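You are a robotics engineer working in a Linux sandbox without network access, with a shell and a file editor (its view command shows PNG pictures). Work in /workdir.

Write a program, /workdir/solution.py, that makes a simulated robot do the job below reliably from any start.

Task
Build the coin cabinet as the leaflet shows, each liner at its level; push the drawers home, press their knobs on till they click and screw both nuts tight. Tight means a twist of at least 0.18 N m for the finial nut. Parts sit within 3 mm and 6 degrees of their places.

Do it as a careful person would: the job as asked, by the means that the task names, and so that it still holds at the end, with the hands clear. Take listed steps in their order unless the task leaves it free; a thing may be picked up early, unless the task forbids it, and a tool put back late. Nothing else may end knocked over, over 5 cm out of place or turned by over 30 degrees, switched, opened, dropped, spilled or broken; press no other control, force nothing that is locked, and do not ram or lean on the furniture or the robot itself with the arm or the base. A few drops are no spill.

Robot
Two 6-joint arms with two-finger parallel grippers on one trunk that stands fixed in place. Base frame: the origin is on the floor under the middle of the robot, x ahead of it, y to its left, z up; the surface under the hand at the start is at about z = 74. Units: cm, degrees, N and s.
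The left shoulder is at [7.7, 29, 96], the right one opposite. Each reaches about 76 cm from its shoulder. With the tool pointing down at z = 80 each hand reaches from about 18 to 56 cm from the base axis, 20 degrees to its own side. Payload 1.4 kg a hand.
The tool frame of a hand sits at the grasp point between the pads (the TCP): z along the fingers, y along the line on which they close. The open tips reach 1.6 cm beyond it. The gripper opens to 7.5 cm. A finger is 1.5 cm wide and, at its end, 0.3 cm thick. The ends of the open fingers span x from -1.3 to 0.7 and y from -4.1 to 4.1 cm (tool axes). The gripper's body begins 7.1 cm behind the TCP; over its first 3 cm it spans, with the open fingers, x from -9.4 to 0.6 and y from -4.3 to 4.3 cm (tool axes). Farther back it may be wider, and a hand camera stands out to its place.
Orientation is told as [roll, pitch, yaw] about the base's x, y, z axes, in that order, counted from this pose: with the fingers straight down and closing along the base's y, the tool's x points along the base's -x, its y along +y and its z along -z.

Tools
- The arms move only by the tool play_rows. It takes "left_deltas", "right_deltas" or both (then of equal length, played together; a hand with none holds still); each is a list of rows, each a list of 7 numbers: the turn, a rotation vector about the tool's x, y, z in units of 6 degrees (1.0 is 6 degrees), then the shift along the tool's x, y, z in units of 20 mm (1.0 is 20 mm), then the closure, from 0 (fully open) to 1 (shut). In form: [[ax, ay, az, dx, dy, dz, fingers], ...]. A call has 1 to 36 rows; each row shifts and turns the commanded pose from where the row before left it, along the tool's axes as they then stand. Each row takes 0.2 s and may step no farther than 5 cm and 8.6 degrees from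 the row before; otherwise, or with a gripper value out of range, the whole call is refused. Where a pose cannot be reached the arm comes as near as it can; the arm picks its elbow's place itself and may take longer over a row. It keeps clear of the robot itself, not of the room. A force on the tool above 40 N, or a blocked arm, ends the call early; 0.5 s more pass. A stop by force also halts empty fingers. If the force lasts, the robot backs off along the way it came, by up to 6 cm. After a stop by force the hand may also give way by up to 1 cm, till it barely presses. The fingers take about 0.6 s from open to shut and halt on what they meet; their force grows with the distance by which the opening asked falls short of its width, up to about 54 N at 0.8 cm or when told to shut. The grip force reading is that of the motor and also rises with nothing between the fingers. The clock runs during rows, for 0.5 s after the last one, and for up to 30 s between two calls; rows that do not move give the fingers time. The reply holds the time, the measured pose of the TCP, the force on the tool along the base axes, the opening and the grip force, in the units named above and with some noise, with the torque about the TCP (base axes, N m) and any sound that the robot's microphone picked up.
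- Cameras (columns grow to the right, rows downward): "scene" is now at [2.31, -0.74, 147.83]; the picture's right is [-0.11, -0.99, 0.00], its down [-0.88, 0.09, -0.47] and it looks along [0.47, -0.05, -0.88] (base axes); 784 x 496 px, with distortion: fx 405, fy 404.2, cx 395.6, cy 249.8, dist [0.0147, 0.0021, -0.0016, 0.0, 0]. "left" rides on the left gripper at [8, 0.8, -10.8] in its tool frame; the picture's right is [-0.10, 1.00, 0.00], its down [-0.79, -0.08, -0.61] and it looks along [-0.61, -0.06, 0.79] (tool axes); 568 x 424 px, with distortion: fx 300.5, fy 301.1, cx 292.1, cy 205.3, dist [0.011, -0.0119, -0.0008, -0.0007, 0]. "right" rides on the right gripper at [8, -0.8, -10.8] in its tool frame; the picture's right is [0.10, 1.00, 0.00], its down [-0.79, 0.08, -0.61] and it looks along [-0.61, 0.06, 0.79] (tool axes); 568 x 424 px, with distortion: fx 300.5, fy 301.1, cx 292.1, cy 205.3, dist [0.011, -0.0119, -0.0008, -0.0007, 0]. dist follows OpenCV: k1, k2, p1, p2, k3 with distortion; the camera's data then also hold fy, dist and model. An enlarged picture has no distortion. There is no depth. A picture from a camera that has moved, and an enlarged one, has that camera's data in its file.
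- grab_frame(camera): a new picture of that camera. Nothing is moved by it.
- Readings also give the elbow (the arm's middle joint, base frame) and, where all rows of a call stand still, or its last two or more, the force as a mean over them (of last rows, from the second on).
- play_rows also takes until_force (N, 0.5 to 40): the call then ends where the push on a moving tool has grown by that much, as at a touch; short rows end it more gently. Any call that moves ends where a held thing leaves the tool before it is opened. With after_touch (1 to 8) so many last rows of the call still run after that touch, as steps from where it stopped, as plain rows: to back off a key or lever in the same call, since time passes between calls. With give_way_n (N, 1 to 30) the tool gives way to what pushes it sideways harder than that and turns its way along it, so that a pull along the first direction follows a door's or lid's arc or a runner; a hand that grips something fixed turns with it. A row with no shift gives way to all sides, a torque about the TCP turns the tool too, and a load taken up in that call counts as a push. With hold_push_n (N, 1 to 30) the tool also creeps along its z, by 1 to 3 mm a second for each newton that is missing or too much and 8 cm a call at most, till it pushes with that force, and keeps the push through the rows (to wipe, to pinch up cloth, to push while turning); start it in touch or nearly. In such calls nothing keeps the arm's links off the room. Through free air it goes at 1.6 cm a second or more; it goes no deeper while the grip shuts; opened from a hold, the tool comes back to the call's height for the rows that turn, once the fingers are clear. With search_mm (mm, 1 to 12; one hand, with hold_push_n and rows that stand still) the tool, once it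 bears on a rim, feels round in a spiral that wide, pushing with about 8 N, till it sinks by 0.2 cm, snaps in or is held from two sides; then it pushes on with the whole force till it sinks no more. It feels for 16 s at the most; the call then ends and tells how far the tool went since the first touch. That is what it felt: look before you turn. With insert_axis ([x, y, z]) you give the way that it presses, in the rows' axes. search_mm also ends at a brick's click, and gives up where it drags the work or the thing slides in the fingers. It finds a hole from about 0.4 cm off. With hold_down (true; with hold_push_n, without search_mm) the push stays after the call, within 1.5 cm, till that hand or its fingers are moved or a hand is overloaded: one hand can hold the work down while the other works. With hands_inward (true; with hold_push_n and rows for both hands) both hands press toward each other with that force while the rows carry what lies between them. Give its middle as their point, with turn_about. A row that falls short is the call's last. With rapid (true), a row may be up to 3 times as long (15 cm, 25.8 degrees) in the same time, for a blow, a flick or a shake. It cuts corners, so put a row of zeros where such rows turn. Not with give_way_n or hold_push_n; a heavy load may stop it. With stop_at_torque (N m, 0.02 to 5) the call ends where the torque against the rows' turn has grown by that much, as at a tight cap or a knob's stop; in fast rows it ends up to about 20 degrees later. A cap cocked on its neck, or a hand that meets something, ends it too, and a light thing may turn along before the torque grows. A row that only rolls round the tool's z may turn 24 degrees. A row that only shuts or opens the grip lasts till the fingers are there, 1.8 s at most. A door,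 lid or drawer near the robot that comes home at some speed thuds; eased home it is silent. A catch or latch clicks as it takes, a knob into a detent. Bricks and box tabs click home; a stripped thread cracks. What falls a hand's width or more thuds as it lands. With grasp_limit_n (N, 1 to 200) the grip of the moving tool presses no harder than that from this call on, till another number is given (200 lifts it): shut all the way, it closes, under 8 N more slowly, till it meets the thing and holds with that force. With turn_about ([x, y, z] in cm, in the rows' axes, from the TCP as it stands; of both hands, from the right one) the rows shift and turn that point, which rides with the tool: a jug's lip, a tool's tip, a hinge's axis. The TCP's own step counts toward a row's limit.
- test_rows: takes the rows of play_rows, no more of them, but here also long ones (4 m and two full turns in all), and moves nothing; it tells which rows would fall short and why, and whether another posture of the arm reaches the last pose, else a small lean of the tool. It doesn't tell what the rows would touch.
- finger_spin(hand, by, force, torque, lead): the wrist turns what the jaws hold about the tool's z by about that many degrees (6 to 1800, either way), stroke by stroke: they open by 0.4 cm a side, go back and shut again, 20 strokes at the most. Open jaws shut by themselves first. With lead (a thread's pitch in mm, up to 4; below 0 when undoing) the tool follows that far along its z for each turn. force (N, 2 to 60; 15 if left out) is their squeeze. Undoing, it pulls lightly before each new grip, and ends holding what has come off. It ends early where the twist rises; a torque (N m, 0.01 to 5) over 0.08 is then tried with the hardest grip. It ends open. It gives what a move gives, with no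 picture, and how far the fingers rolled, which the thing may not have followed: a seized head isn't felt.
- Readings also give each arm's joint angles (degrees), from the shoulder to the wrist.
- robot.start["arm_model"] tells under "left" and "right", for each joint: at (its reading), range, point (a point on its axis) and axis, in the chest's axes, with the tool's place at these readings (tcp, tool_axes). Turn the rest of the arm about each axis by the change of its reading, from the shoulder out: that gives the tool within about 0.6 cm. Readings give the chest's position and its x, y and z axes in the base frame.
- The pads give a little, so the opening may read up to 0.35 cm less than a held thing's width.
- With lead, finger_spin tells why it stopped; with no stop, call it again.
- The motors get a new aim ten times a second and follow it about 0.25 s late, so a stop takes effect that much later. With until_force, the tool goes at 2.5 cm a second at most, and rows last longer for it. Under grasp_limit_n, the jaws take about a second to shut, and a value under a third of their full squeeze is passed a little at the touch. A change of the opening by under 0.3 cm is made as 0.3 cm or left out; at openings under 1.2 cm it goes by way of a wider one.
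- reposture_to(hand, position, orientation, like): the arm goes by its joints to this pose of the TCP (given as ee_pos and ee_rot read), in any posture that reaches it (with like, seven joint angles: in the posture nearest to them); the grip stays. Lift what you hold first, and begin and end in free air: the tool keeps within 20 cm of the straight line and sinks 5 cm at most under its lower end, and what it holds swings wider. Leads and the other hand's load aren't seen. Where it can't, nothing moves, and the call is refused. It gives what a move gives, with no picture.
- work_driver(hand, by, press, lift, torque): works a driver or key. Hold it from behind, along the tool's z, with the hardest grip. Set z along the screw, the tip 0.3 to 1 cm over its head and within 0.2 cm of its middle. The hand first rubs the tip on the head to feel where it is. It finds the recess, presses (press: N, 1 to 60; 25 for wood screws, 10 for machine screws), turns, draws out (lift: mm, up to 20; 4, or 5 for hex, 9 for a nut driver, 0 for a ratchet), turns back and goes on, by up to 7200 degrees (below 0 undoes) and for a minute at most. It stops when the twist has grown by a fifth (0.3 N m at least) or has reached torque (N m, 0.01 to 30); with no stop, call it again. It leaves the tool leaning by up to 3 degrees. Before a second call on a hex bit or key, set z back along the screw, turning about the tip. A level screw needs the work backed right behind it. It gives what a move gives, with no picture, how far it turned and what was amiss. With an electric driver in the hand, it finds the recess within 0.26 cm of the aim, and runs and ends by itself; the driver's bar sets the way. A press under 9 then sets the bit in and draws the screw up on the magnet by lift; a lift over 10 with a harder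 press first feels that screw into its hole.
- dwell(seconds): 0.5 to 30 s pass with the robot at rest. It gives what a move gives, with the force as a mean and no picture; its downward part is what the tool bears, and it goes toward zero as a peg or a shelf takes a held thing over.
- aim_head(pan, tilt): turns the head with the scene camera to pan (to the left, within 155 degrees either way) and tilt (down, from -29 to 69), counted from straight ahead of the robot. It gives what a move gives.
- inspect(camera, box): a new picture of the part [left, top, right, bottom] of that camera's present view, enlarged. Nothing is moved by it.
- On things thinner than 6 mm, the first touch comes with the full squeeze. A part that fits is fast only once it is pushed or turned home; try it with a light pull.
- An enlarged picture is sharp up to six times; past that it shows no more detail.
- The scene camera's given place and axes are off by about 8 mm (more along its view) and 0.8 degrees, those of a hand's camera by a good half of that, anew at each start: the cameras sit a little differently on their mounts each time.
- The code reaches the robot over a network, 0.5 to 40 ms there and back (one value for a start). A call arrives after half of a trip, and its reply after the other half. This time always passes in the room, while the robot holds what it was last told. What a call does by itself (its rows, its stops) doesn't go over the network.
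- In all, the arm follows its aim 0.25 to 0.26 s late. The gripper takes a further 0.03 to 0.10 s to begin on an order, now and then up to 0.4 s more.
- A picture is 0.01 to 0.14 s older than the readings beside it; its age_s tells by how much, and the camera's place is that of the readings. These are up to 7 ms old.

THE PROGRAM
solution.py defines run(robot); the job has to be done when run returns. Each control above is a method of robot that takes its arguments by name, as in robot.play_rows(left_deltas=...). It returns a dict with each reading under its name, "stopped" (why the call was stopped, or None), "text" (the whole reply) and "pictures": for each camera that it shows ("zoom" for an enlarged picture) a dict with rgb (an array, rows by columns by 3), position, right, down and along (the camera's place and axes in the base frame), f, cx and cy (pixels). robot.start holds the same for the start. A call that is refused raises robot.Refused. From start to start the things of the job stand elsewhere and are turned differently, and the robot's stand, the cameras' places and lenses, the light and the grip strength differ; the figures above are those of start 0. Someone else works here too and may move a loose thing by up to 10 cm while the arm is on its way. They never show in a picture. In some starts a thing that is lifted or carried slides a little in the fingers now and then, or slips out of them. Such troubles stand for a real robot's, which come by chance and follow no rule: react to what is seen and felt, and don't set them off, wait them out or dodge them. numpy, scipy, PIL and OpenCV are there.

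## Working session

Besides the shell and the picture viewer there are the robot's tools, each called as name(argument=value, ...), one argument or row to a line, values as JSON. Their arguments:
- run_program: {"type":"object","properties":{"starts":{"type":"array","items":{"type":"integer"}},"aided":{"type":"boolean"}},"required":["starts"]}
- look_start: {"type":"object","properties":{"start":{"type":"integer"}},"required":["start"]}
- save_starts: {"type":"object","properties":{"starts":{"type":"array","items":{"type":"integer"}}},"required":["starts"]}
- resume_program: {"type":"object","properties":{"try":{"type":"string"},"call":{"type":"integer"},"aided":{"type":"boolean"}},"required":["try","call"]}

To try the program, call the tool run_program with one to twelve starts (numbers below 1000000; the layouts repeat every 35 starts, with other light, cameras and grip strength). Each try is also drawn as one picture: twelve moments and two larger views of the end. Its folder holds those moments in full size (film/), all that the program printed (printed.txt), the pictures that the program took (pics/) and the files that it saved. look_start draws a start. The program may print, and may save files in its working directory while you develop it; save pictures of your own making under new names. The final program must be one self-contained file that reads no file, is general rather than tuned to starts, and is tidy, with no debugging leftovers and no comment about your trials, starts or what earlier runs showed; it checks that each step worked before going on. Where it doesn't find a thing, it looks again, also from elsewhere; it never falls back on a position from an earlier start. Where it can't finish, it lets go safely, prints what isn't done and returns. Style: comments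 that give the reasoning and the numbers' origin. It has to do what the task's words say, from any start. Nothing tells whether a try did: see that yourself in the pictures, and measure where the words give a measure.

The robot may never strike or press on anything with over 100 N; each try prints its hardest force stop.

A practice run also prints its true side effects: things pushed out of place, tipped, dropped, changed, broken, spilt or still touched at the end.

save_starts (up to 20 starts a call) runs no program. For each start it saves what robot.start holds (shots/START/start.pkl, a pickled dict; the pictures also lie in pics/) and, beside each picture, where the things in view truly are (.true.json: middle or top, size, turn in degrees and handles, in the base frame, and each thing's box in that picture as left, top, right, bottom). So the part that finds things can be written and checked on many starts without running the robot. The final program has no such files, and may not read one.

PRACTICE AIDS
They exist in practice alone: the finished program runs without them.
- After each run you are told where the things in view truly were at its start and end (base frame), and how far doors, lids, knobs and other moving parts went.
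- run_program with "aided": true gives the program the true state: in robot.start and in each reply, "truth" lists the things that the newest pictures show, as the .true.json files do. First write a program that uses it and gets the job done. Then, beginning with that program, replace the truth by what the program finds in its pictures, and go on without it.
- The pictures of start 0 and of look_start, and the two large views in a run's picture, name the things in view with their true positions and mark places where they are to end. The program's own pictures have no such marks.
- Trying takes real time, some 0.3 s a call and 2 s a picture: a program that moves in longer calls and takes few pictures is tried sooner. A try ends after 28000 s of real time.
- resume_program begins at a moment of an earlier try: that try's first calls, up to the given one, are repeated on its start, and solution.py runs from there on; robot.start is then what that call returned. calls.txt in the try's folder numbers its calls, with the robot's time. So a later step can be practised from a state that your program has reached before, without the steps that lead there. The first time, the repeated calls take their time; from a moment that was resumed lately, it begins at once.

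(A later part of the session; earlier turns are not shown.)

```bash
cd /workdir; n=$(grep -n "CHECKPOINT knob 2" runs/045_start27/dbg.txt | cut -d: -f1); A=1 W=170 dev/l 045_start27 $((n+12)) $((n+75)) | grep -v "^[0-9]* travel"
```

```text
904  watch left from [-10.32 22.45 3.29] sine 0.98 [(0.45), (0.68), (0.42)]
906  look #92 c930 True [0.81, 0.6, 0.81] right [-0.01 0.05 -0.12 -0.07 -0.01 0.09] left [-0.14 -0.12 -0.28 -0.06 -0.63 -0.35] 
907       plinth [ 0.07 -0.07 0. 0.02 0.01 0.17] 0.78/219 0.79/27 0.82/144 0.59/77 0.97/108 
908       drawer 2 [-0.1 0.1 0.04 0.2 -0.64 0.34] 0.96/118 0.99/103 0.95/88 0.97/117 0.00/0 
909       knob 4 [ 0.08 -0.02 -0.03 0.32 1.64 0.25] 0.65/13 0.91/52 0.89/16 0.63/53 0.00/0 | 93 100 80 45 85 65 69 85 88
910   line up: miss 0.76 [-0.59 -0.1 -0.38 -0.27 2.81 -0.06]
911  look #93 c937 True [0.88, 0.84, 0.89] right [ 0. -0.01 0.04 0.03 0.1 0.06] left [-0.04 -0.02 -0.01 -0.08 0.06 -0.05] 
912       plinth [-0.07 -0.01 0. -0. -0.01 -0.03] 0.83/233 1.00/5 0.80/143 0.73/53 0.96/126 
913       drawer 2 [ 0.03 -0. 0. -0.04 -0.25 0.33] 0.97/133 1.00/112 0.96/79 0.97/115 0.75/3 
914       knob 4 [-0.01 -0. -0.05 0.01 -1.61 0.01] 0.62/13 0.96/55 0.94/17 0.93/74 0.00/0 | 95 100 85 79 67 66 79 82 83 80
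915   line up: miss 0.08 [-0.02 0. 0.05 0.03 -1.14 -1.06]
916    step 0.33 -> 0.90 astray 0.21 [-0.05 -0.2 0. -0.31 -1.03 0.43] lag [-0. 0. -0.3 0. 0.4 0.1] F [0.1 0.4 0.4]
917    step 0.02 -> 0.83 astray 0.05 [-0.04 0.03 0. 0.06 -0.21 -0.07] lag [ 0.1 -0. -0.3 0.4 0.1 0.3] F [ 0.1 2.4 -0.9]
918    step 0.22 -> 0.62 astray 0.12 [-0.05 -0.11 0. 0.04 -0.23 0.14] lag [ 0.1 0.1 -0.6 0.4 0.2 0.4] F [ 0.3 1.5 -2.5]
919    step 0.22 -> 0.40 astray 0.09 [ 0. -0.09 0. 0.03 -0.22 0.13] lag [ 0.1 0.1 -0.6 0.4 0.3 0.4] F [-0.7 -2. -0.3]
920    step 0.09 -> 0.30 astray 0.05 [-0.01 -0.05 0. -0.12 0.14 -0.06] lag [ 0.2 0.1 -0.5 0.1 0. 0.1] F [-0.9 -3.3 -0.1]
921    step 0.22 -> 0.23 astray 0.07 [ 0.02 -0.07 0. -0.06 0.4 0.05] lag [ 0.1 0.3 -0.4 -0.5 -0.1 -0.1] F [-3.2 -2.7 0.5]
922    step 0.22 -> 0.18 astray 0.10 [ 0.01 -0.1 0. 0.4 0.46 0.44] lag [-0.1 0.4 -0.5 -0.6 -0.2 0.3] F [-1.6 1.4 1.9]
923    step 0.22 -> 0.12 astray 0.16 [-0.08 -0.12 -0. 0.62 0.58 0.75] lag [-0.2 0.4 -0.5 -0.8 -0.3 0.4] F [-8.3 -5.5 4.9]
924  look #94 c950 True [0.85, 0.82, 0.86] right [-0.23 0.19 -0. -0.04 0.13 0.65] left [ 0.08 -0.03 -0. -0.08 -0.09 0.01] 
925       plinth [ 0.09 -0.03 0. -0.02 0.03 -0.1 ] 0.90/257 0.57/47 0.81/145 0.51/97 0.93/84 
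926       drawer 2 [ 0. 0.06 -0.01 -0.16 0.1 -1.49] 0.88/120 0.97/129 0.97/68 1.00/102 0.00/0 
927       knob 4 [ 0. -0. -0.04 0.08 -0.7 0.07] 0.95/20 0.98/55 1.00/13 0.96/47 0.00/0 | 100 92 87 84 45 76 79 90 83 84
928   pin: depth 0.51 astray 0.08 drawer out -0.01
929  look #95 c957 True [0.82, 0.82, 0.86] right [ 0.1 -0.17 -0.08 -0.09 -0.12 -0.39] left [-0.05 0.03 -0. -0.01 0.09 -0. ] 
930       plinth [-0.12 0.06 0.04 -0.08 0.03 0. ] 0.81/228 0.65/75 0.80/144 0.62/129 0.98/99 
931       drawer 2 [ 0.11 -0.1 -0.03 0.15 -0.37 1.1 ] 0.90/117 0.97/127 0.83/67 0.97/105 0.00/0 
932       knob 4 [-0.06 0. 0.05 0.24 -1.21 0.21] 0.71/15 0.93/53 0.94/17 1.00/65 0.00/0 | 100 93 82 51 82 84 76 91 85 80
933   drawn out True 1.3112799885282556
934  look #96 c962 True [0.83, 0.79, 0.88] right [ 0.01 -0.02 0.01 -0.02 -0. -0.02] left [-0.01 0.01 0. -0.03 0.04 0.05] 
935       plinth [ 0.03 -0.02 0. -0.02 -0. 0.09] 0.81/231 1.00/17 0.79/141 0.68/58 0.94/103 
936       drawer 2 [ 0. -0. 0. 0.07 0.08 0.32] 0.89/115 0.96/99 0.90/74 0.98/110 0.00/0 
937       knob 4 [ 0.01 -0.01 -0.02 0.16 -0.11 0.14] 0.67/14 0.89/51 0.94/17 0.88/71 0.00/0 | 100 92 81 51 86 67 86 89 88 86
938   line up: miss 0.32 [-0.07 -0.07 -0.29 -0.98 -0.53 0.1 ]
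939    step 0.33 -> 1.00 astray 0.15 [-0.08 -0.12 0. 0.02 0.1 -0.44] lag [ 0.3 0.1 -0.8 0.6 -0.1 0.4] F [ 0.9 4.3 -1.7]
940    step 0.02 -> 1.07 astray 0.23 [ 0.17 0.15 0. 0.14 0.12 -0.38] lag [ 0.2 0.3 -0.5 0.4 -0.3 0.3] F [-0.5 -2.5 -0.5]
941    step 0.02 -> 0.90 astray 0.16 [ 0.13 0.09 -0. -0.06 0.12 -0.38] lag [ 0.4 0.3 -0.4 0.4 -0.5 0.3] F [-1.2 -1. 0.7]
942    step 0.02 -> 0.90 astray 0.14 [ 0.07 0.12 0. -0.06 0.2 -0.12] lag [ 0.4 0.2 -0. -0. -0.6 0.2] F [-1.3 -2. 2.7]
943    step 0.02 -> 0.94 astray 0.09 [-0.03 0.08 0. -0.01 0.24 0.01] lag [ 0.4 0.1 0.2 -0.3 -0.7 0. ] F [-0.2 -0.7 0.7]
944    step 0.02 -> 0.98 astray 0.05 [-0.04 0.02 -0. -0.01 0.01 0.29] lag [ 0.2 -0. 0.4 -0.7 -0.5 -0. ] F [-0.4 0.7 0.4]
945    step 0.23 -> 0.78 astray 0.03 [-0.01 -0.03 0. 0.04 -0.21 0.21] lag [ 0.1 0.1 0.1 -0.4 -0.3 0.1] F [-0.2 0.8 0.5]
946    step 0.23 -> 0.58 astray 0.17 [-0.14 -0.1 0. -0.03 -0.28 0.3 ] lag [ 0.1 -0. -0.1 -0.2 -0.1 0.1] F [-2.2 -3.1 1.5]
947    step 0.23 -> 0.37 astray 0.20 [-0.1 -0.17 -0. -0.06 -0.28 0.23] lag [ 0.1 0.1 -0.4 0. 0. 0.1] F [0.3 2.6 0.3]
948    step 0.09 -> 0.33 astray 0.21 [-0.1 -0.18 0. -0.06 -0.28 0.23] lag [-0. 0.1 -0.4 0. 0. 0. ] F [-3. -1.4 1.3]
949    step 0.23 -> 0.23 astray 0.25 [-0.14 -0.2 0. 0.29 -0.04 0.56] lag [-0.1 0.2 -0.4 -0.3 -0.2 0.3] F [-7.8 -3.6 4. ]
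950    step 0.23 -> 0.21 astray 0.28 [-0.18 -0.2 0. 0.61 0.36 0.78] lag [-0.2 0.3 -0.3 -0.8 -0.6 0.3] F [-8.8 -5.1 5.1]
951    step 0.23 -> 0.20 astray 0.32 [-0.22 -0.21 0. 0.92 0.86 0.98] lag [-0.2 0.4 -0.3 -1.4 -1.1 0.3] F [-9.2 -6.1 3.9]
952  look #97 c983 True [0.85, 0.85, 0.87] right [-0.2 0.22 0.07 -0.01 0.22 0.78] left [ 0.06 -0.02 0.01 -0.04 -0.09 0.03] 
953       plinth [ 0.1 -0.03 0. -0.01 0.01 -0.13] 0.92/262 0.74/70 0.76/136 0.53/102 0.88/64 
954       drawer 2 [-0.03 0.05 0.01 0. -0.19 0.24] 0.89/116 0.87/110 0.85/57 0.99/99 0.00/0 
955       knob 4 [-0.04 0. -0.04 -0.07 -2.55 -0.07] 0.90/18 0.98/57 1.00/12 1.00/44 0.00/0 | 98 92 84 33 85 94 83 91 77 83
956   pin: depth 0.52 astray 0.11 drawer out -0.10
957  look #98 c990 True [0.89, 0.77, 0.89] right [ 0.15 -0.18 -0.07 -0.1 -0.17 -0.51] left [-0.07 0.01 0. -0.02 0.08 -0.03] 
958       plinth [-0.16 0.07 0.02 -0.01 0.02 0.06] 0.87/247 0.60/87 0.76/136 0.68/137 0.98/84 
959       drawer 2 [ 0.02 -0.02 -0. 0. 1.26 -0.46] 0.94/115 0.92/119 0.92/76 0.95/105 0.00/0 
960       knob 4 [-0.05 0. 0.01 0.22 -1.62 0.23] 0.95/20 1.00/59 1.00/19 0.96/64 0.00/0 | 73 97 85 46 80 81 87 96 83 78
961   drawn out True 1.2468732740526391
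962  look #99 c995 True [0.89, 0.88, 0.87] right [ 0.02 -0.03 0.01 -0.02 -0.03 -0.1 ] left [-0.01 0.02 0.01 -0.02 -0.03 0.05] 
963       plinth [ 0.06 -0.03 -0. 0. 0. 0.14] 0.82/233 0.92/24 0.79/142 0.65/57 0.84/83 
964       drawer 2 [-0.09 0.07 0.01 -0.02 0.34 -0.05] 0.94/115 0.95/92 0.90/75 0.96/107 0.00/0 
965       knob 4 [ 0.02 -0. -0.03 -0.04 -0.03 -0.04] 0.95/20 1.00/59 0.94/16 0.92/71 0.00/0 | 83 93 82 50 82 76 83 97 83 75
966   line up: miss 0.64 [-0. -0.45 -0.48 -1.76 -4.08 0.46]
967  look #100 c1002 True [0.88, 0.89, 0.9] right [-0.17 0.13 -0.01 0.08 0.42 0.47] left [ 0.01 -0.01 0.01 0.02 0.01 -0.04] 
```

```bash
cd /workdir; W=150 dev/l 045_start29 1170 1420 | grep -v "wiggle\| look #" | head -70; grep -c "heard" runs/045_start29/dbg.txt; grep -h "heard" runs/045_*/dbg.txt | sed 's/.*heard//' | cut -c1-40 | sort | uniq -c
```

```text
1185   pin: depth 0.00 astray 0.08 drawer out 5.45
1186   press 4 [ 0.03 -0.11 -0.27] [-5.7 -3.9 0.4] 
1187   press 6 [ 0.07 -0.18 -0.4 ] [-7.9 -1.3 0.7] 
1188   press 8 [ 0.15 -0.26 -0.53] [-7.4 6.7 1.3] 
1189   press 10 [ 0.33 -0.24 -0.88] [-8.8 -2. -0.2] 
1194   drawn out True -0.1006928414180166
1199  placed knob 2 True off 0.06 [ 0.01 0.04 0.04 -0.21 0.1 -1.04]
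1200 push home 1.7232125544861887
1201 GRIP left -1.3592012652082324 [-1.34 0.08 0.92] z [ 0.71 0. -0.71] x [-0. 1. -0.]
1209  pushed [ 0.04 0.07 -0.02 0.34 0.4 -0.1 ] [-1.9 0.2 -3. ]
1210   press 4 [-0.02 0.09 0.16] [-2.9 1.3 -1.6] 
1211   press 6 [-0.01 0.26 0.3 ] [-2.7 -0.9 -1.9] 
1212   press 8 [0.03 0.55 0.55] [-3.1 -1.6 -0.7] 
1213   press 10 [0.89 0.71 1.67] [-0.3 -1.7 -1. ] 
1219 push home 0.209326586139575
1220 GRIP left -0.8226160622094123 [-1.49 -0. 0.99] z [ 0.5 0. -0.87] x [-0.87 0. -0.5 ]
1227  pushed [ 0.02 0.12 -0.08 0.27 0.78 -0.22] [-2.1 -0.9 6.1]
1228   press 4 [-0. 0. 0.03] [-4.7 2. 0.9] 
1229   press 6 [ 0.02 -0.02 0.07] [-3.4 -1.7 3.8] 
1230   press 8 [0.06 0.01 0.1 ] [-3.6 -2.8 1.9] 
1231   press 10 [0.08 0.04 0.1 ] [-9.5 2.1 2.8] 
1232   press 12 [0.17 0.05 0.18] [-10. 0.4 2. ] 
1233   press 14 [0.39 0.04 0.35] [-9.2 -0.4 0.8] 
1234   press 16 [0.75 0.26 0.48] [-10.3 0.9 1.8] 
1235   press 18 [1.01 0.52 0.57] [-8.5 -2. 4. ] 
1241 push home 0.1601776214392956
1242 GRIP left -0.8375590132902435 [-1.7 -0. 0.57] z [ 0.71 0. -0.71] x [-0.71 0. -0.71]
1249  pushed [ 0.26 -0.01 -0.26 0.44 0.99 -0.45] [-3.7 -0.1 0.5]
1250   press 4 [-0.08 -0.02 -0.12] [-3.9 1.5 0.7] 
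1251   press 6 [-0.06 -0.02 -0.11] [-4.7 2.7 -0.5] 
1252   press 8 [ 0.09 0.13 -0.06] [-0.7 -1.4 -1.6] 
1253   press 10 [ 0.17 0.18 -0.07] [-6.1 1.9 -2.4] 
1254   press 12 [ 0.21 0.2 -0.07] [-3.3 -3.3 -1.5] 
1255   press 14 [ 0.28 0.24 -0.07] [-9.1 1.1 -0.1] 
1256   press 16 [ 0.47 0.39 -0.03] [-8.4 -2.1 -0.5] 
1257   press 18 [0.89 0.63 0.06] [-8.7 3.5 -1.7] 
1263 push home 0.17665341562627646
1264 TROUBLE knob 2 knob 2 does not click 
1265       REPLY play_rows None {'left hand out of reach, approached as far as the arm can': "row 4 (row 4: the arm would meet the robot's body; short
1274 choose {}
1275  watch left from [-17.05 -9.28 1.61] sine 0.85 [(0.45)]
1284 push home 0.1907890939870711
1285 GRIP right -0.4526242486109581 [-1.7 -0. 0.57] z [ 0.71 0. -0.71] x [-0.71 0. -0.71]
1293  pushed [ 0.1 -0.05 -0.02 -0.15 -0.06 -0.09] [0.8 1.4 0.2]
1294   press 4 [ 0.3 -0.24 0.13] [-3.7 -2.5 -0.4] 
1295   press 6 [ 0.36 -0.43 0.08] [-5.2 2.3 1. ] 
1296   press 8 [ 1.73 -1.12 0.64] [-1.8 0. 1.1] 
1302 push home 0.2805773193867793
1303 GRIP right -0.4526314300511978 [-1.7 -0. 0.57] z [ 0.71 0. -0.71] x [-0.71 0. -0.71]
1310  pushed [ 0.29 0. -0.04 -0.03 0.03 0.18] [-0.4 -0.8 -0.3]
1311   press 4 [ 0.17 -0.14 0.05] [-4.5 -3. 0.1] 
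1312   press 6 [ 0.27 -0.39 -0.02] [-5.8 0.3 1.2] 
1313   press 8 [ 1.38 -1.24 0.34] [-0.1 1.1 -0.4] 
1319 push home -0.0947462304113742
1320 GRIP right -0.45259959982873593 [-1.7 -0. 0.57] z [ 0.71 0. -0.71] x [-0.71 0. -0.71]
1327  pushed [ 0.34 -0.11 -0.27 -0.11 1. 0.45] [-4.6 3.2 -0.7]
1328   press 4 [-0.07 -0.26 -0.19] [-5.1 -1.5 0.1] 
1329   press 6 [ 0.09 -0.45 -0.21] [-4.7 -3.7 -1. ] 
1330   press 8 [ 0.21 -0.58 -0.27] [-5.1 3.6 -0.1] 
1331   press 10 [ 0.26 -0.6 -0.27] [-6. 4.7 1.5] 
1332   press 12 [ 0.57 -0.84 -0.27] [-8. 1.4 1.5] 
1333   press 14 [ 1.08 -1.23 -0.16] [-10.2 0.9 1. ] 
1339 push home 0.2668630775532961
1340 TROUBLE knob 2 knob 2 does not click 
1349 choose {}
1350  watch left from [-10.11 21.37 3.27] sine 0.97 [(0.38)]
1359 push home -0.041657961177946845
1360 GRIP left -0.5723316313298776 [-1.79 -0. 0.11] z [ 0.87 0. -0.5 ] x [-0.5 0. -0.87]
1367  pushed [ 0.04 0.01 -0.12 0.24 0.37 -0.09] [ 0. -1.3 -2.5]
1368   press 4 [ 0.03 0.15 -0.03] [-1.3 -1.7 -1.2] 
1
     38 ': 'snap'}
```

```bash
cd /workdir; ls; wc -l src/*; ls runs | tail -20
```

```text
dev
mm.py
mont.py
pics
runs
shots
solution.py
src
start0
v
    13 src/0_head.py
    99 src/a_math.py
   223 src/b_parts.py
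   299 src/c_vision.py
    64 src/d_kin.py
   184 src/e_find.py
   197 src/f_plan.py
   217 src/g_arm.py
   394 src/h_bench.py
   224 src/i_grips.py
   552 src/j_hands.py
   452 src/k_job.py
    21 src/y_run.py
  2939 total
043_start21
043_start22
044_start0
044_start1
044_start3
044_start4
044_start5
044_start6
045_start23
045_start24
045_start25
045_start26
045_start27
045_start28
045_start29
045_start30
045_start31
045_start32
045_start33
045_start34
```

```bash
cd /workdir; cat src/0_head* src/a_* src/b_*
```

```text
"""Builds the coin cabinet with two soft arms, guided by the head's and the hands' cameras."""
import contextlib
import itertools
import math
import re
import pickle, sys, time  #DBG

import cv2
import numpy as np
from scipy.linalg import block_diag
from scipy.optimize import linear_sum_assignment
from scipy.spatial.distance import cdist
from scipy.spatial.transform import Rotation
# ---------------------------------------------------------------------------
# Poses are 4 x 4 matrices in cm; angles that people read are in degrees.
# ---------------------------------------------------------------------------
EX, EY, EZ = np.eye(3)


def unit(v):
    v = np.asarray(v, float)
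    return v / np.linalg.norm(v, axis=-1, keepdims=True)


def turn(vector):
    """Rotation matrix of a rotation vector in radians."""
    return cv2.Rodrigues(np.asarray(vector, float))[0]


def rot(axis, degrees):
    return turn(np.asarray(axis, float) * math.radians(degrees))


def shortest_turn(a, b):
    """The rotation that takes the unit vector a to b."""
    axis = np.cross(a, b)
    return turn(unit(axis + 1e-12) * math.atan2(np.linalg.norm(axis), a @ b))


def rotvec(R):
    return Rotation.from_matrix(R[:3, :3]).as_rotvec()


def pose(p=(0, 0, 0), R=None):
    T = np.eye(4)
    T[:3, 3] = p
    if R is not None:
        T[:3, :3] = R
    return T


def flat_pose(x, y, z, yaw):
    return pose((x, y, z), rot(EZ, yaw))


def inv(T):
    return pose(-T[:3, :3].T @ T[:3, 3], T[:3, :3].T)


def at(T, points):
    return np.asarray(points, float) @ T[:3, :3].T + T[:3, 3]


def shifted(T, v):
    """One pose or many, moved by v in the parent's axes."""
    T = np.array(T)
    T[..., :3, 3] += v
    return T


def nudged(T, twist):
    """T shifted by twist[:3] and turned about its own origin by twist[3:], in its parent's axes."""
    return pose(T[:3, 3] + twist[:3], turn(twist[3:]) @ T[:3, :3])


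def gap(A, B):
    """The twist for which nudged(B, twist) is A."""
    return np.r_[A[:3, 3] - B[:3, 3], rotvec(A[:3, :3] @ B[:3, :3].T)]


def apart(A, B):
    """Distance (cm) and angle (degrees) between two poses."""
    d = gap(A, B)
    return np.linalg.norm(d[:3]), math.degrees(np.linalg.norm(d[3:]))


def yaw_of(T):
    return math.degrees(math.atan2(T[1, 0], T[0, 0]))


def wrap(angle, period=360.0):
    return (angle + period / 2) % period - period / 2


def spread(shift, angle):
    """Covariance of a twist from its standard deviations in cm and degrees."""
    return np.diag(np.r_[np.broadcast_to(shift, 3), np.radians(np.broadcast_to(angle, 3))] ** 2)


def box_distance(points, lo, hi):
    """Signed distance of points (n, 3) from boxes (m, 3), as (n, m)."""
    d = np.maximum(lo - points[:, None], points[:, None] - hi)
    return np.linalg.norm(np.maximum(d, 0), axis=2) + np.minimum(d.max(2), 0)


def corners(lo, hi):
    return np.array(list(itertools.product(*zip(lo, hi))))


def spaced(a, b, step):
    """Evenly spaced values from a to b, both included, at most step apart."""
    return np.linspace(a, b, math.ceil(np.linalg.norm(np.subtract(b, a)) / step) + 1)
# ---------------------------------------------------------------------------
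# Shapes
# ---------------------------------------------------------------------------
EDGE_NOISE = 0.4    # pixels
SHAPE_ERROR = 0.025  # cm
PIXEL_CENTRE = -0.5


class Shape:
    """Boxes that hide and collide, and edges that a camera can see."""
    step = 0.2   # cm between the samples along an edge

    def __init__(self):
        self.lo, self.hi = np.zeros((0, 3)), np.zeros((0, 3))
        self.points, self.along = np.zeros((0, 3)), np.zeros((0, 3))
        self.rods = []

    def solid(self, xs, ys, zs):
        span = np.sort([xs, ys, zs], axis=1)
        self.lo, self.hi = np.vstack([self.lo, span[:, 0]]), np.vstack([self.hi, span[:, 1]])
        self.bounds = self.lo.min(0), self.hi.max(0)
        self.corners = corners(*self.bounds)

    def edge(self, a, b):
        a, b = np.array(a, float), np.array(b, float)
        length = np.linalg.norm(b - a)
        n = int(round(length, 1) / self.step + 0.5) - 1
        if n > 0:
            self.points = np.vstack([self.points, np.linspace(a, b, n + 2)[1:-1]])
            self.along = np.vstack([self.along, np.tile((b - a) / length, (n, 1))])

    def frame(self, xs, ys, zs):
        """The edges of a box or, where one span is a single number, of a rectangle."""
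        spans = [np.atleast_1d(s) for s in (xs, ys, zs)]
        for k in range(3):
            if len(spans[k]) == 2:
                for corner in itertools.product(*[s[:1] if i == k else s for i, s in enumerate(spans)]):
                    self.edge(corner, [spans[k][1] if i == k else c for i, c in enumerate(corner)])

    def block(self, xs, ys, zs):
        self.solid(xs, ys, zs)
        self.frame(xs, ys, zs)

    def ring(self, centre, radius, axis=2):
        u, v = np.eye(3)[(axis + 1) % 3], np.eye(3)[(axis + 2) % 3]
        a = np.linspace(0, 2 * np.pi, max(16, int(2 * np.pi * radius / self.step)), endpoint=False)[:, None]
        self.points = np.vstack([self.points, centre + radius * (np.cos(a) * u + np.sin(a) * v)])
        self.along = np.vstack([self.along, np.cos(a) * v - np.sin(a) * u])

    def rod(self, a, b, radius):
        """A round bar; its two contours depend on where it is seen from."""
        a, b = np.array(a, float), np.array(b, float)
        n = max(3, int(round(np.linalg.norm(b - a), 1) / self.step))
        self.rods.append((np.linspace(a, b, n), unit(b - a), radius))

    def outline(self, eye):
        points, along = [self.points], [self.along]
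        for line, axis, radius in self.rods:
            side = unit(np.cross(axis, eye - line[0]))
            points += [line + radius * side, line - radius * side]
            along += [np.tile(axis, (2 * len(line), 1))]
        return np.vstack(points), np.vstack(along)


class Turned(Shape):
    """A round part, from its profile of (z, radius) points; only its contour is trusted, as brass glints."""
    step = 0.06

    def __init__(self, profile, boxes):
        super().__init__()
        self.profile = np.array(profile, float)
        for radius, zs in boxes:
            self.solid(both(radius), both(radius), zs)

    def outline(self, eye):
        z, r = self.profile.T
        dz, dr = np.diff(z), np.diff(r)
        # A band of the profile faces the eye within this angle of the eye's bearing.
        limit = (r[:-1] * dz + dr * (eye[2] - z[:-1])) / np.maximum(math.hypot(*eye[:2]) * dz, 1e-9)
        half = np.arccos(np.clip(limit, -1, 1))
        corners = np.array([(k, half[i]) for i in range(len(dz)) for k in (i, i + 1)])
        path = np.c_[z[corners[:, 0].astype(int)], r[corners[:, 0].astype(int)], corners[:, 1]]
        samples = []
        for a, b in zip(path, path[1:]):
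            if a[2] == b[2] and a[2] in (0, np.pi):
                continue
            n = max(1, round(math.hypot(*(b - a)[:2], a[1] * (b[2] - a[2])) / self.step))
            samples += [(a + (b - a) * (i + 0.5) / n, b - a) for i in range(n) if np.abs(b - a).max() > 1e-6]
        if not samples:
            return self.points, self.along
        (height, radius, angle), (up, out, around) = np.array(samples).transpose(1, 2, 0)
        points, along = [], []
        for hand in (-1, 1):
            bearing = math.atan2(eye[1], eye[0]) + hand * angle
            radial = np.c_[np.cos(bearing), np.sin(bearing), 0 * bearing]
            points.append(radius[:, None] * radial + height[:, None] * EZ)
            along.append(out[:, None] * radial + (hand * around * radius)[:, None] * np.cross(EZ, radial) + up[:, None] * EZ)
        points, along = np.vstack(points), unit(np.vstack(along) + 1e-9)
        ray = points[:, None] + np.linspace(0.1, 3, 20)[:, None] * unit(eye - points)[:, None]
        inside = np.hypot(ray[..., 0], ray[..., 1]) < np.interp(ray[..., 2], z, r, 0, 0) - 0.02
        shown = ~inside.any(1)
        return points[shown], along[shown]


def both(x):
    return -x, x


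# The kit, measured in the cameras' pictures. Each part's frame lies under its middle, with x
# toward the cabinet's back and y to the left as it is built in; the plinth's frame is the cabinet's.
TABLE_Z, TRAY_HEIGHT, TOP_REST = 74.0, 0.8, 1.6
PLINTH_HEIGHT, ROD_Y, ROD_TIP = 1.68, 6.5, 15.9
SIDE_FOOT, SIDE_HEIGHT, RAIL_TOPS = 1.38, 12.0, (3.33, 6.14, 8.95)
TOP_FOOT, TOP_THICKNESS = SIDE_FOOT + SIDE_HEIGHT, 1.17
DRAWER_FRONT, DRAWER_LEVELS = -5.46, (PLINTH_HEIGHT,) + tuple(SIDE_FOOT + z for z in RAIL_TOPS)
DRAWER_LENGTH, DRAWER_WALL, LINER_SEAT = 9.57, 1.2, (4.94, 0, 0.36)
KNOB_HOLE, KNOB_LENGTH, PIN_LENGTH = 1.2, 1.8, 0.7
# A nut sits on the rod's tip this far above the top, and its thread takes it down by a millimetre a turn.
NUT_WIDTH, NUT_RUN, NUT_PITCH = 2.6, 0.65, 0.1
WELL_RADII = {'green': 0.95, 'red': 1.01, 'blue': 1.12, 'orange': 1.28}


def plinth_shape():
    s = Shape()
    s.block(both(6.6), both(8.5), (0, PLINTH_HEIGHT))
    s.frame(-6.68, both(2.22), (0.27, 1.45))
    for k in both(1):
        s.frame(both(5.59), (k * 5.76, k * 7.3), PLINTH_HEIGHT)
        s.rod((0, k * ROD_Y, PLINTH_HEIGHT + 0.3), (0, k * ROD_Y, ROD_TIP - 0.4), 0.24)
        s.solid(both(0.16), (k * ROD_Y - 0.16, k * ROD_Y + 0.16), (PLINTH_HEIGHT, ROD_TIP))
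    return s


def side_shape(inward):
    s = Shape()
    s.block(both(5.5), both(0.66), (0, SIDE_HEIGHT))
    s.ring((0, 0, SIDE_HEIGHT), 0.35)
    proud = (inward * 0.66, inward * 1.22)
    for z in RAIL_TOPS:
        s.block((-5.42, 4.12), proud, (z - 0.3, z))
    for strip in ((4.12, 4.5), (5.12, 5.49)):
        s.block(strip, proud, (0.53, SIDE_HEIGHT - 0.53))
    return s


def back_shape():
    s = Shape()
    s.block(both(0.25), both(5.75), (0, 11.5))
    return s


def drawer_shape():
    """Its frame lies under the middle of the front face."""
    s = Shape()
    s.block((0, 0.79), both(5.74), (0, 2.3))
    s.ring((0, 0, KNOB_HOLE), 0.46, 0)
    s.frame((0.79, 9.57), both(5.73), (0, 1.2))
    s.frame((0.79, 9.09), both(5.22), (0.36, 1.2))
    s.solid((0.79, 9.57), both(5.73), (0, 0.36))
    s.solid((9.09, 9.57), both(5.73), (0, 1.2))
    for k in both(1):
        s.solid((0.79, 9.57), (k * 5.22, k * 5.73), (0, 1.2))
    return s


def liner_shape(well):
    s = Shape()
    s.block(both(4.05), both(5.1), (0, 0.55))
    s.block(both(0.21), both(1.35), (0.55, 1.8))
    for x, y in itertools.product(both(2.2), (-3.3, 0, 3.3)):
        s.ring((x, y, 0.55), well)
    return s


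def top_shape():
    s = Shape()
    s.block(both(6.1), both(8.0), (0, TOP_THICKNESS))
    s.block((-2.76, 1.1), both(2.96), (TOP_THICKNESS, 2.4))
    s.frame((4.48, 5.08), both(4.54), TOP_THICKNESS)
    for y in both(ROD_Y):
        s.ring((0, y, TOP_THICKNESS), 0.35)
    return s


def board_shape():
    s = Shape()
    s.block(both(0.3), both(4.5), (0, 4.0))
    s.frame(-0.31, both(3.65), (1.69, 3.6))
    return s


def tray_shape(half_width, holders):
    s = Shape()
    s.block(both(17.24), both(half_width), (0, TRAY_HEIGHT))
    s.frame(both(16.77), both(half_width - 0.47), TRAY_HEIGHT)
    for xs, ys, height in holders:
        s.block(xs, ys, (TRAY_HEIGHT, TRAY_HEIGHT + height))
    return s


def slab(xs, ys, zs):
    s = Shape()
    s.solid(xs, ys, zs)
    return s


KNOB_HOLDERS = [(-14.0 + 5.2 * i, -13.22) for i in range(4)]
SHAPES = {
    'plinth': plinth_shape(), 'left side': side_shape(-1), 'right side': side_shape(1), 'back': back_shape(),
    'drawer': drawer_shape(), 'top': top_shape(), 'board': board_shape(),
    **{colour: liner_shape(well) for colour, well in WELL_RADII.items()},
    # A knob's frame lies where its pin leaves it, with z away from the pin.
    'knob': Turned([(-0.7, 0), (-0.7, 0.29), (-0.63, 0.35), (0, 0.35), (0, 0.7), (0.4, 0.9), (1.5, 0.9), (1.8, 0.6), (1.8, 0)],
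                   [(0.3, (-0.7, 0)), (0.8, (0, 1.8))]),
    'nut': Turned([(0, 0), (0, 1.3), (1.6, 1.3), (1.6, 1.24), (1.95, 1.02), (2.25, 0.58), (2.42, 0)],
                  [(1.15, (0, 1.8)), (0.7, (1.8, 2.4))]),
    'left tray': tray_shape(15.5, [((8.55, 11.45), (2.85, 15.15), 0.3), ((8.55, 11.45), (-15.15, -2.85), 0.3),
                                   ((14.38, 16.02), both(6.49), 2.3)]),
    'right tray': tray_shape(15.97, [((14.3, 16.2), (-14.73, -4.35), 1.1)]
                             + [((x - 1.02, x + 1.02), (y - 1.02, y + 1.02), 0.68) for x, y in KNOB_HOLDERS]),
}
# The top lies on battens.
SHAPES['right tray'].solid((4.9, 16.7), (-0.6, 15.0), (TRAY_HEIGHT, TOP_REST - 0.05))
```

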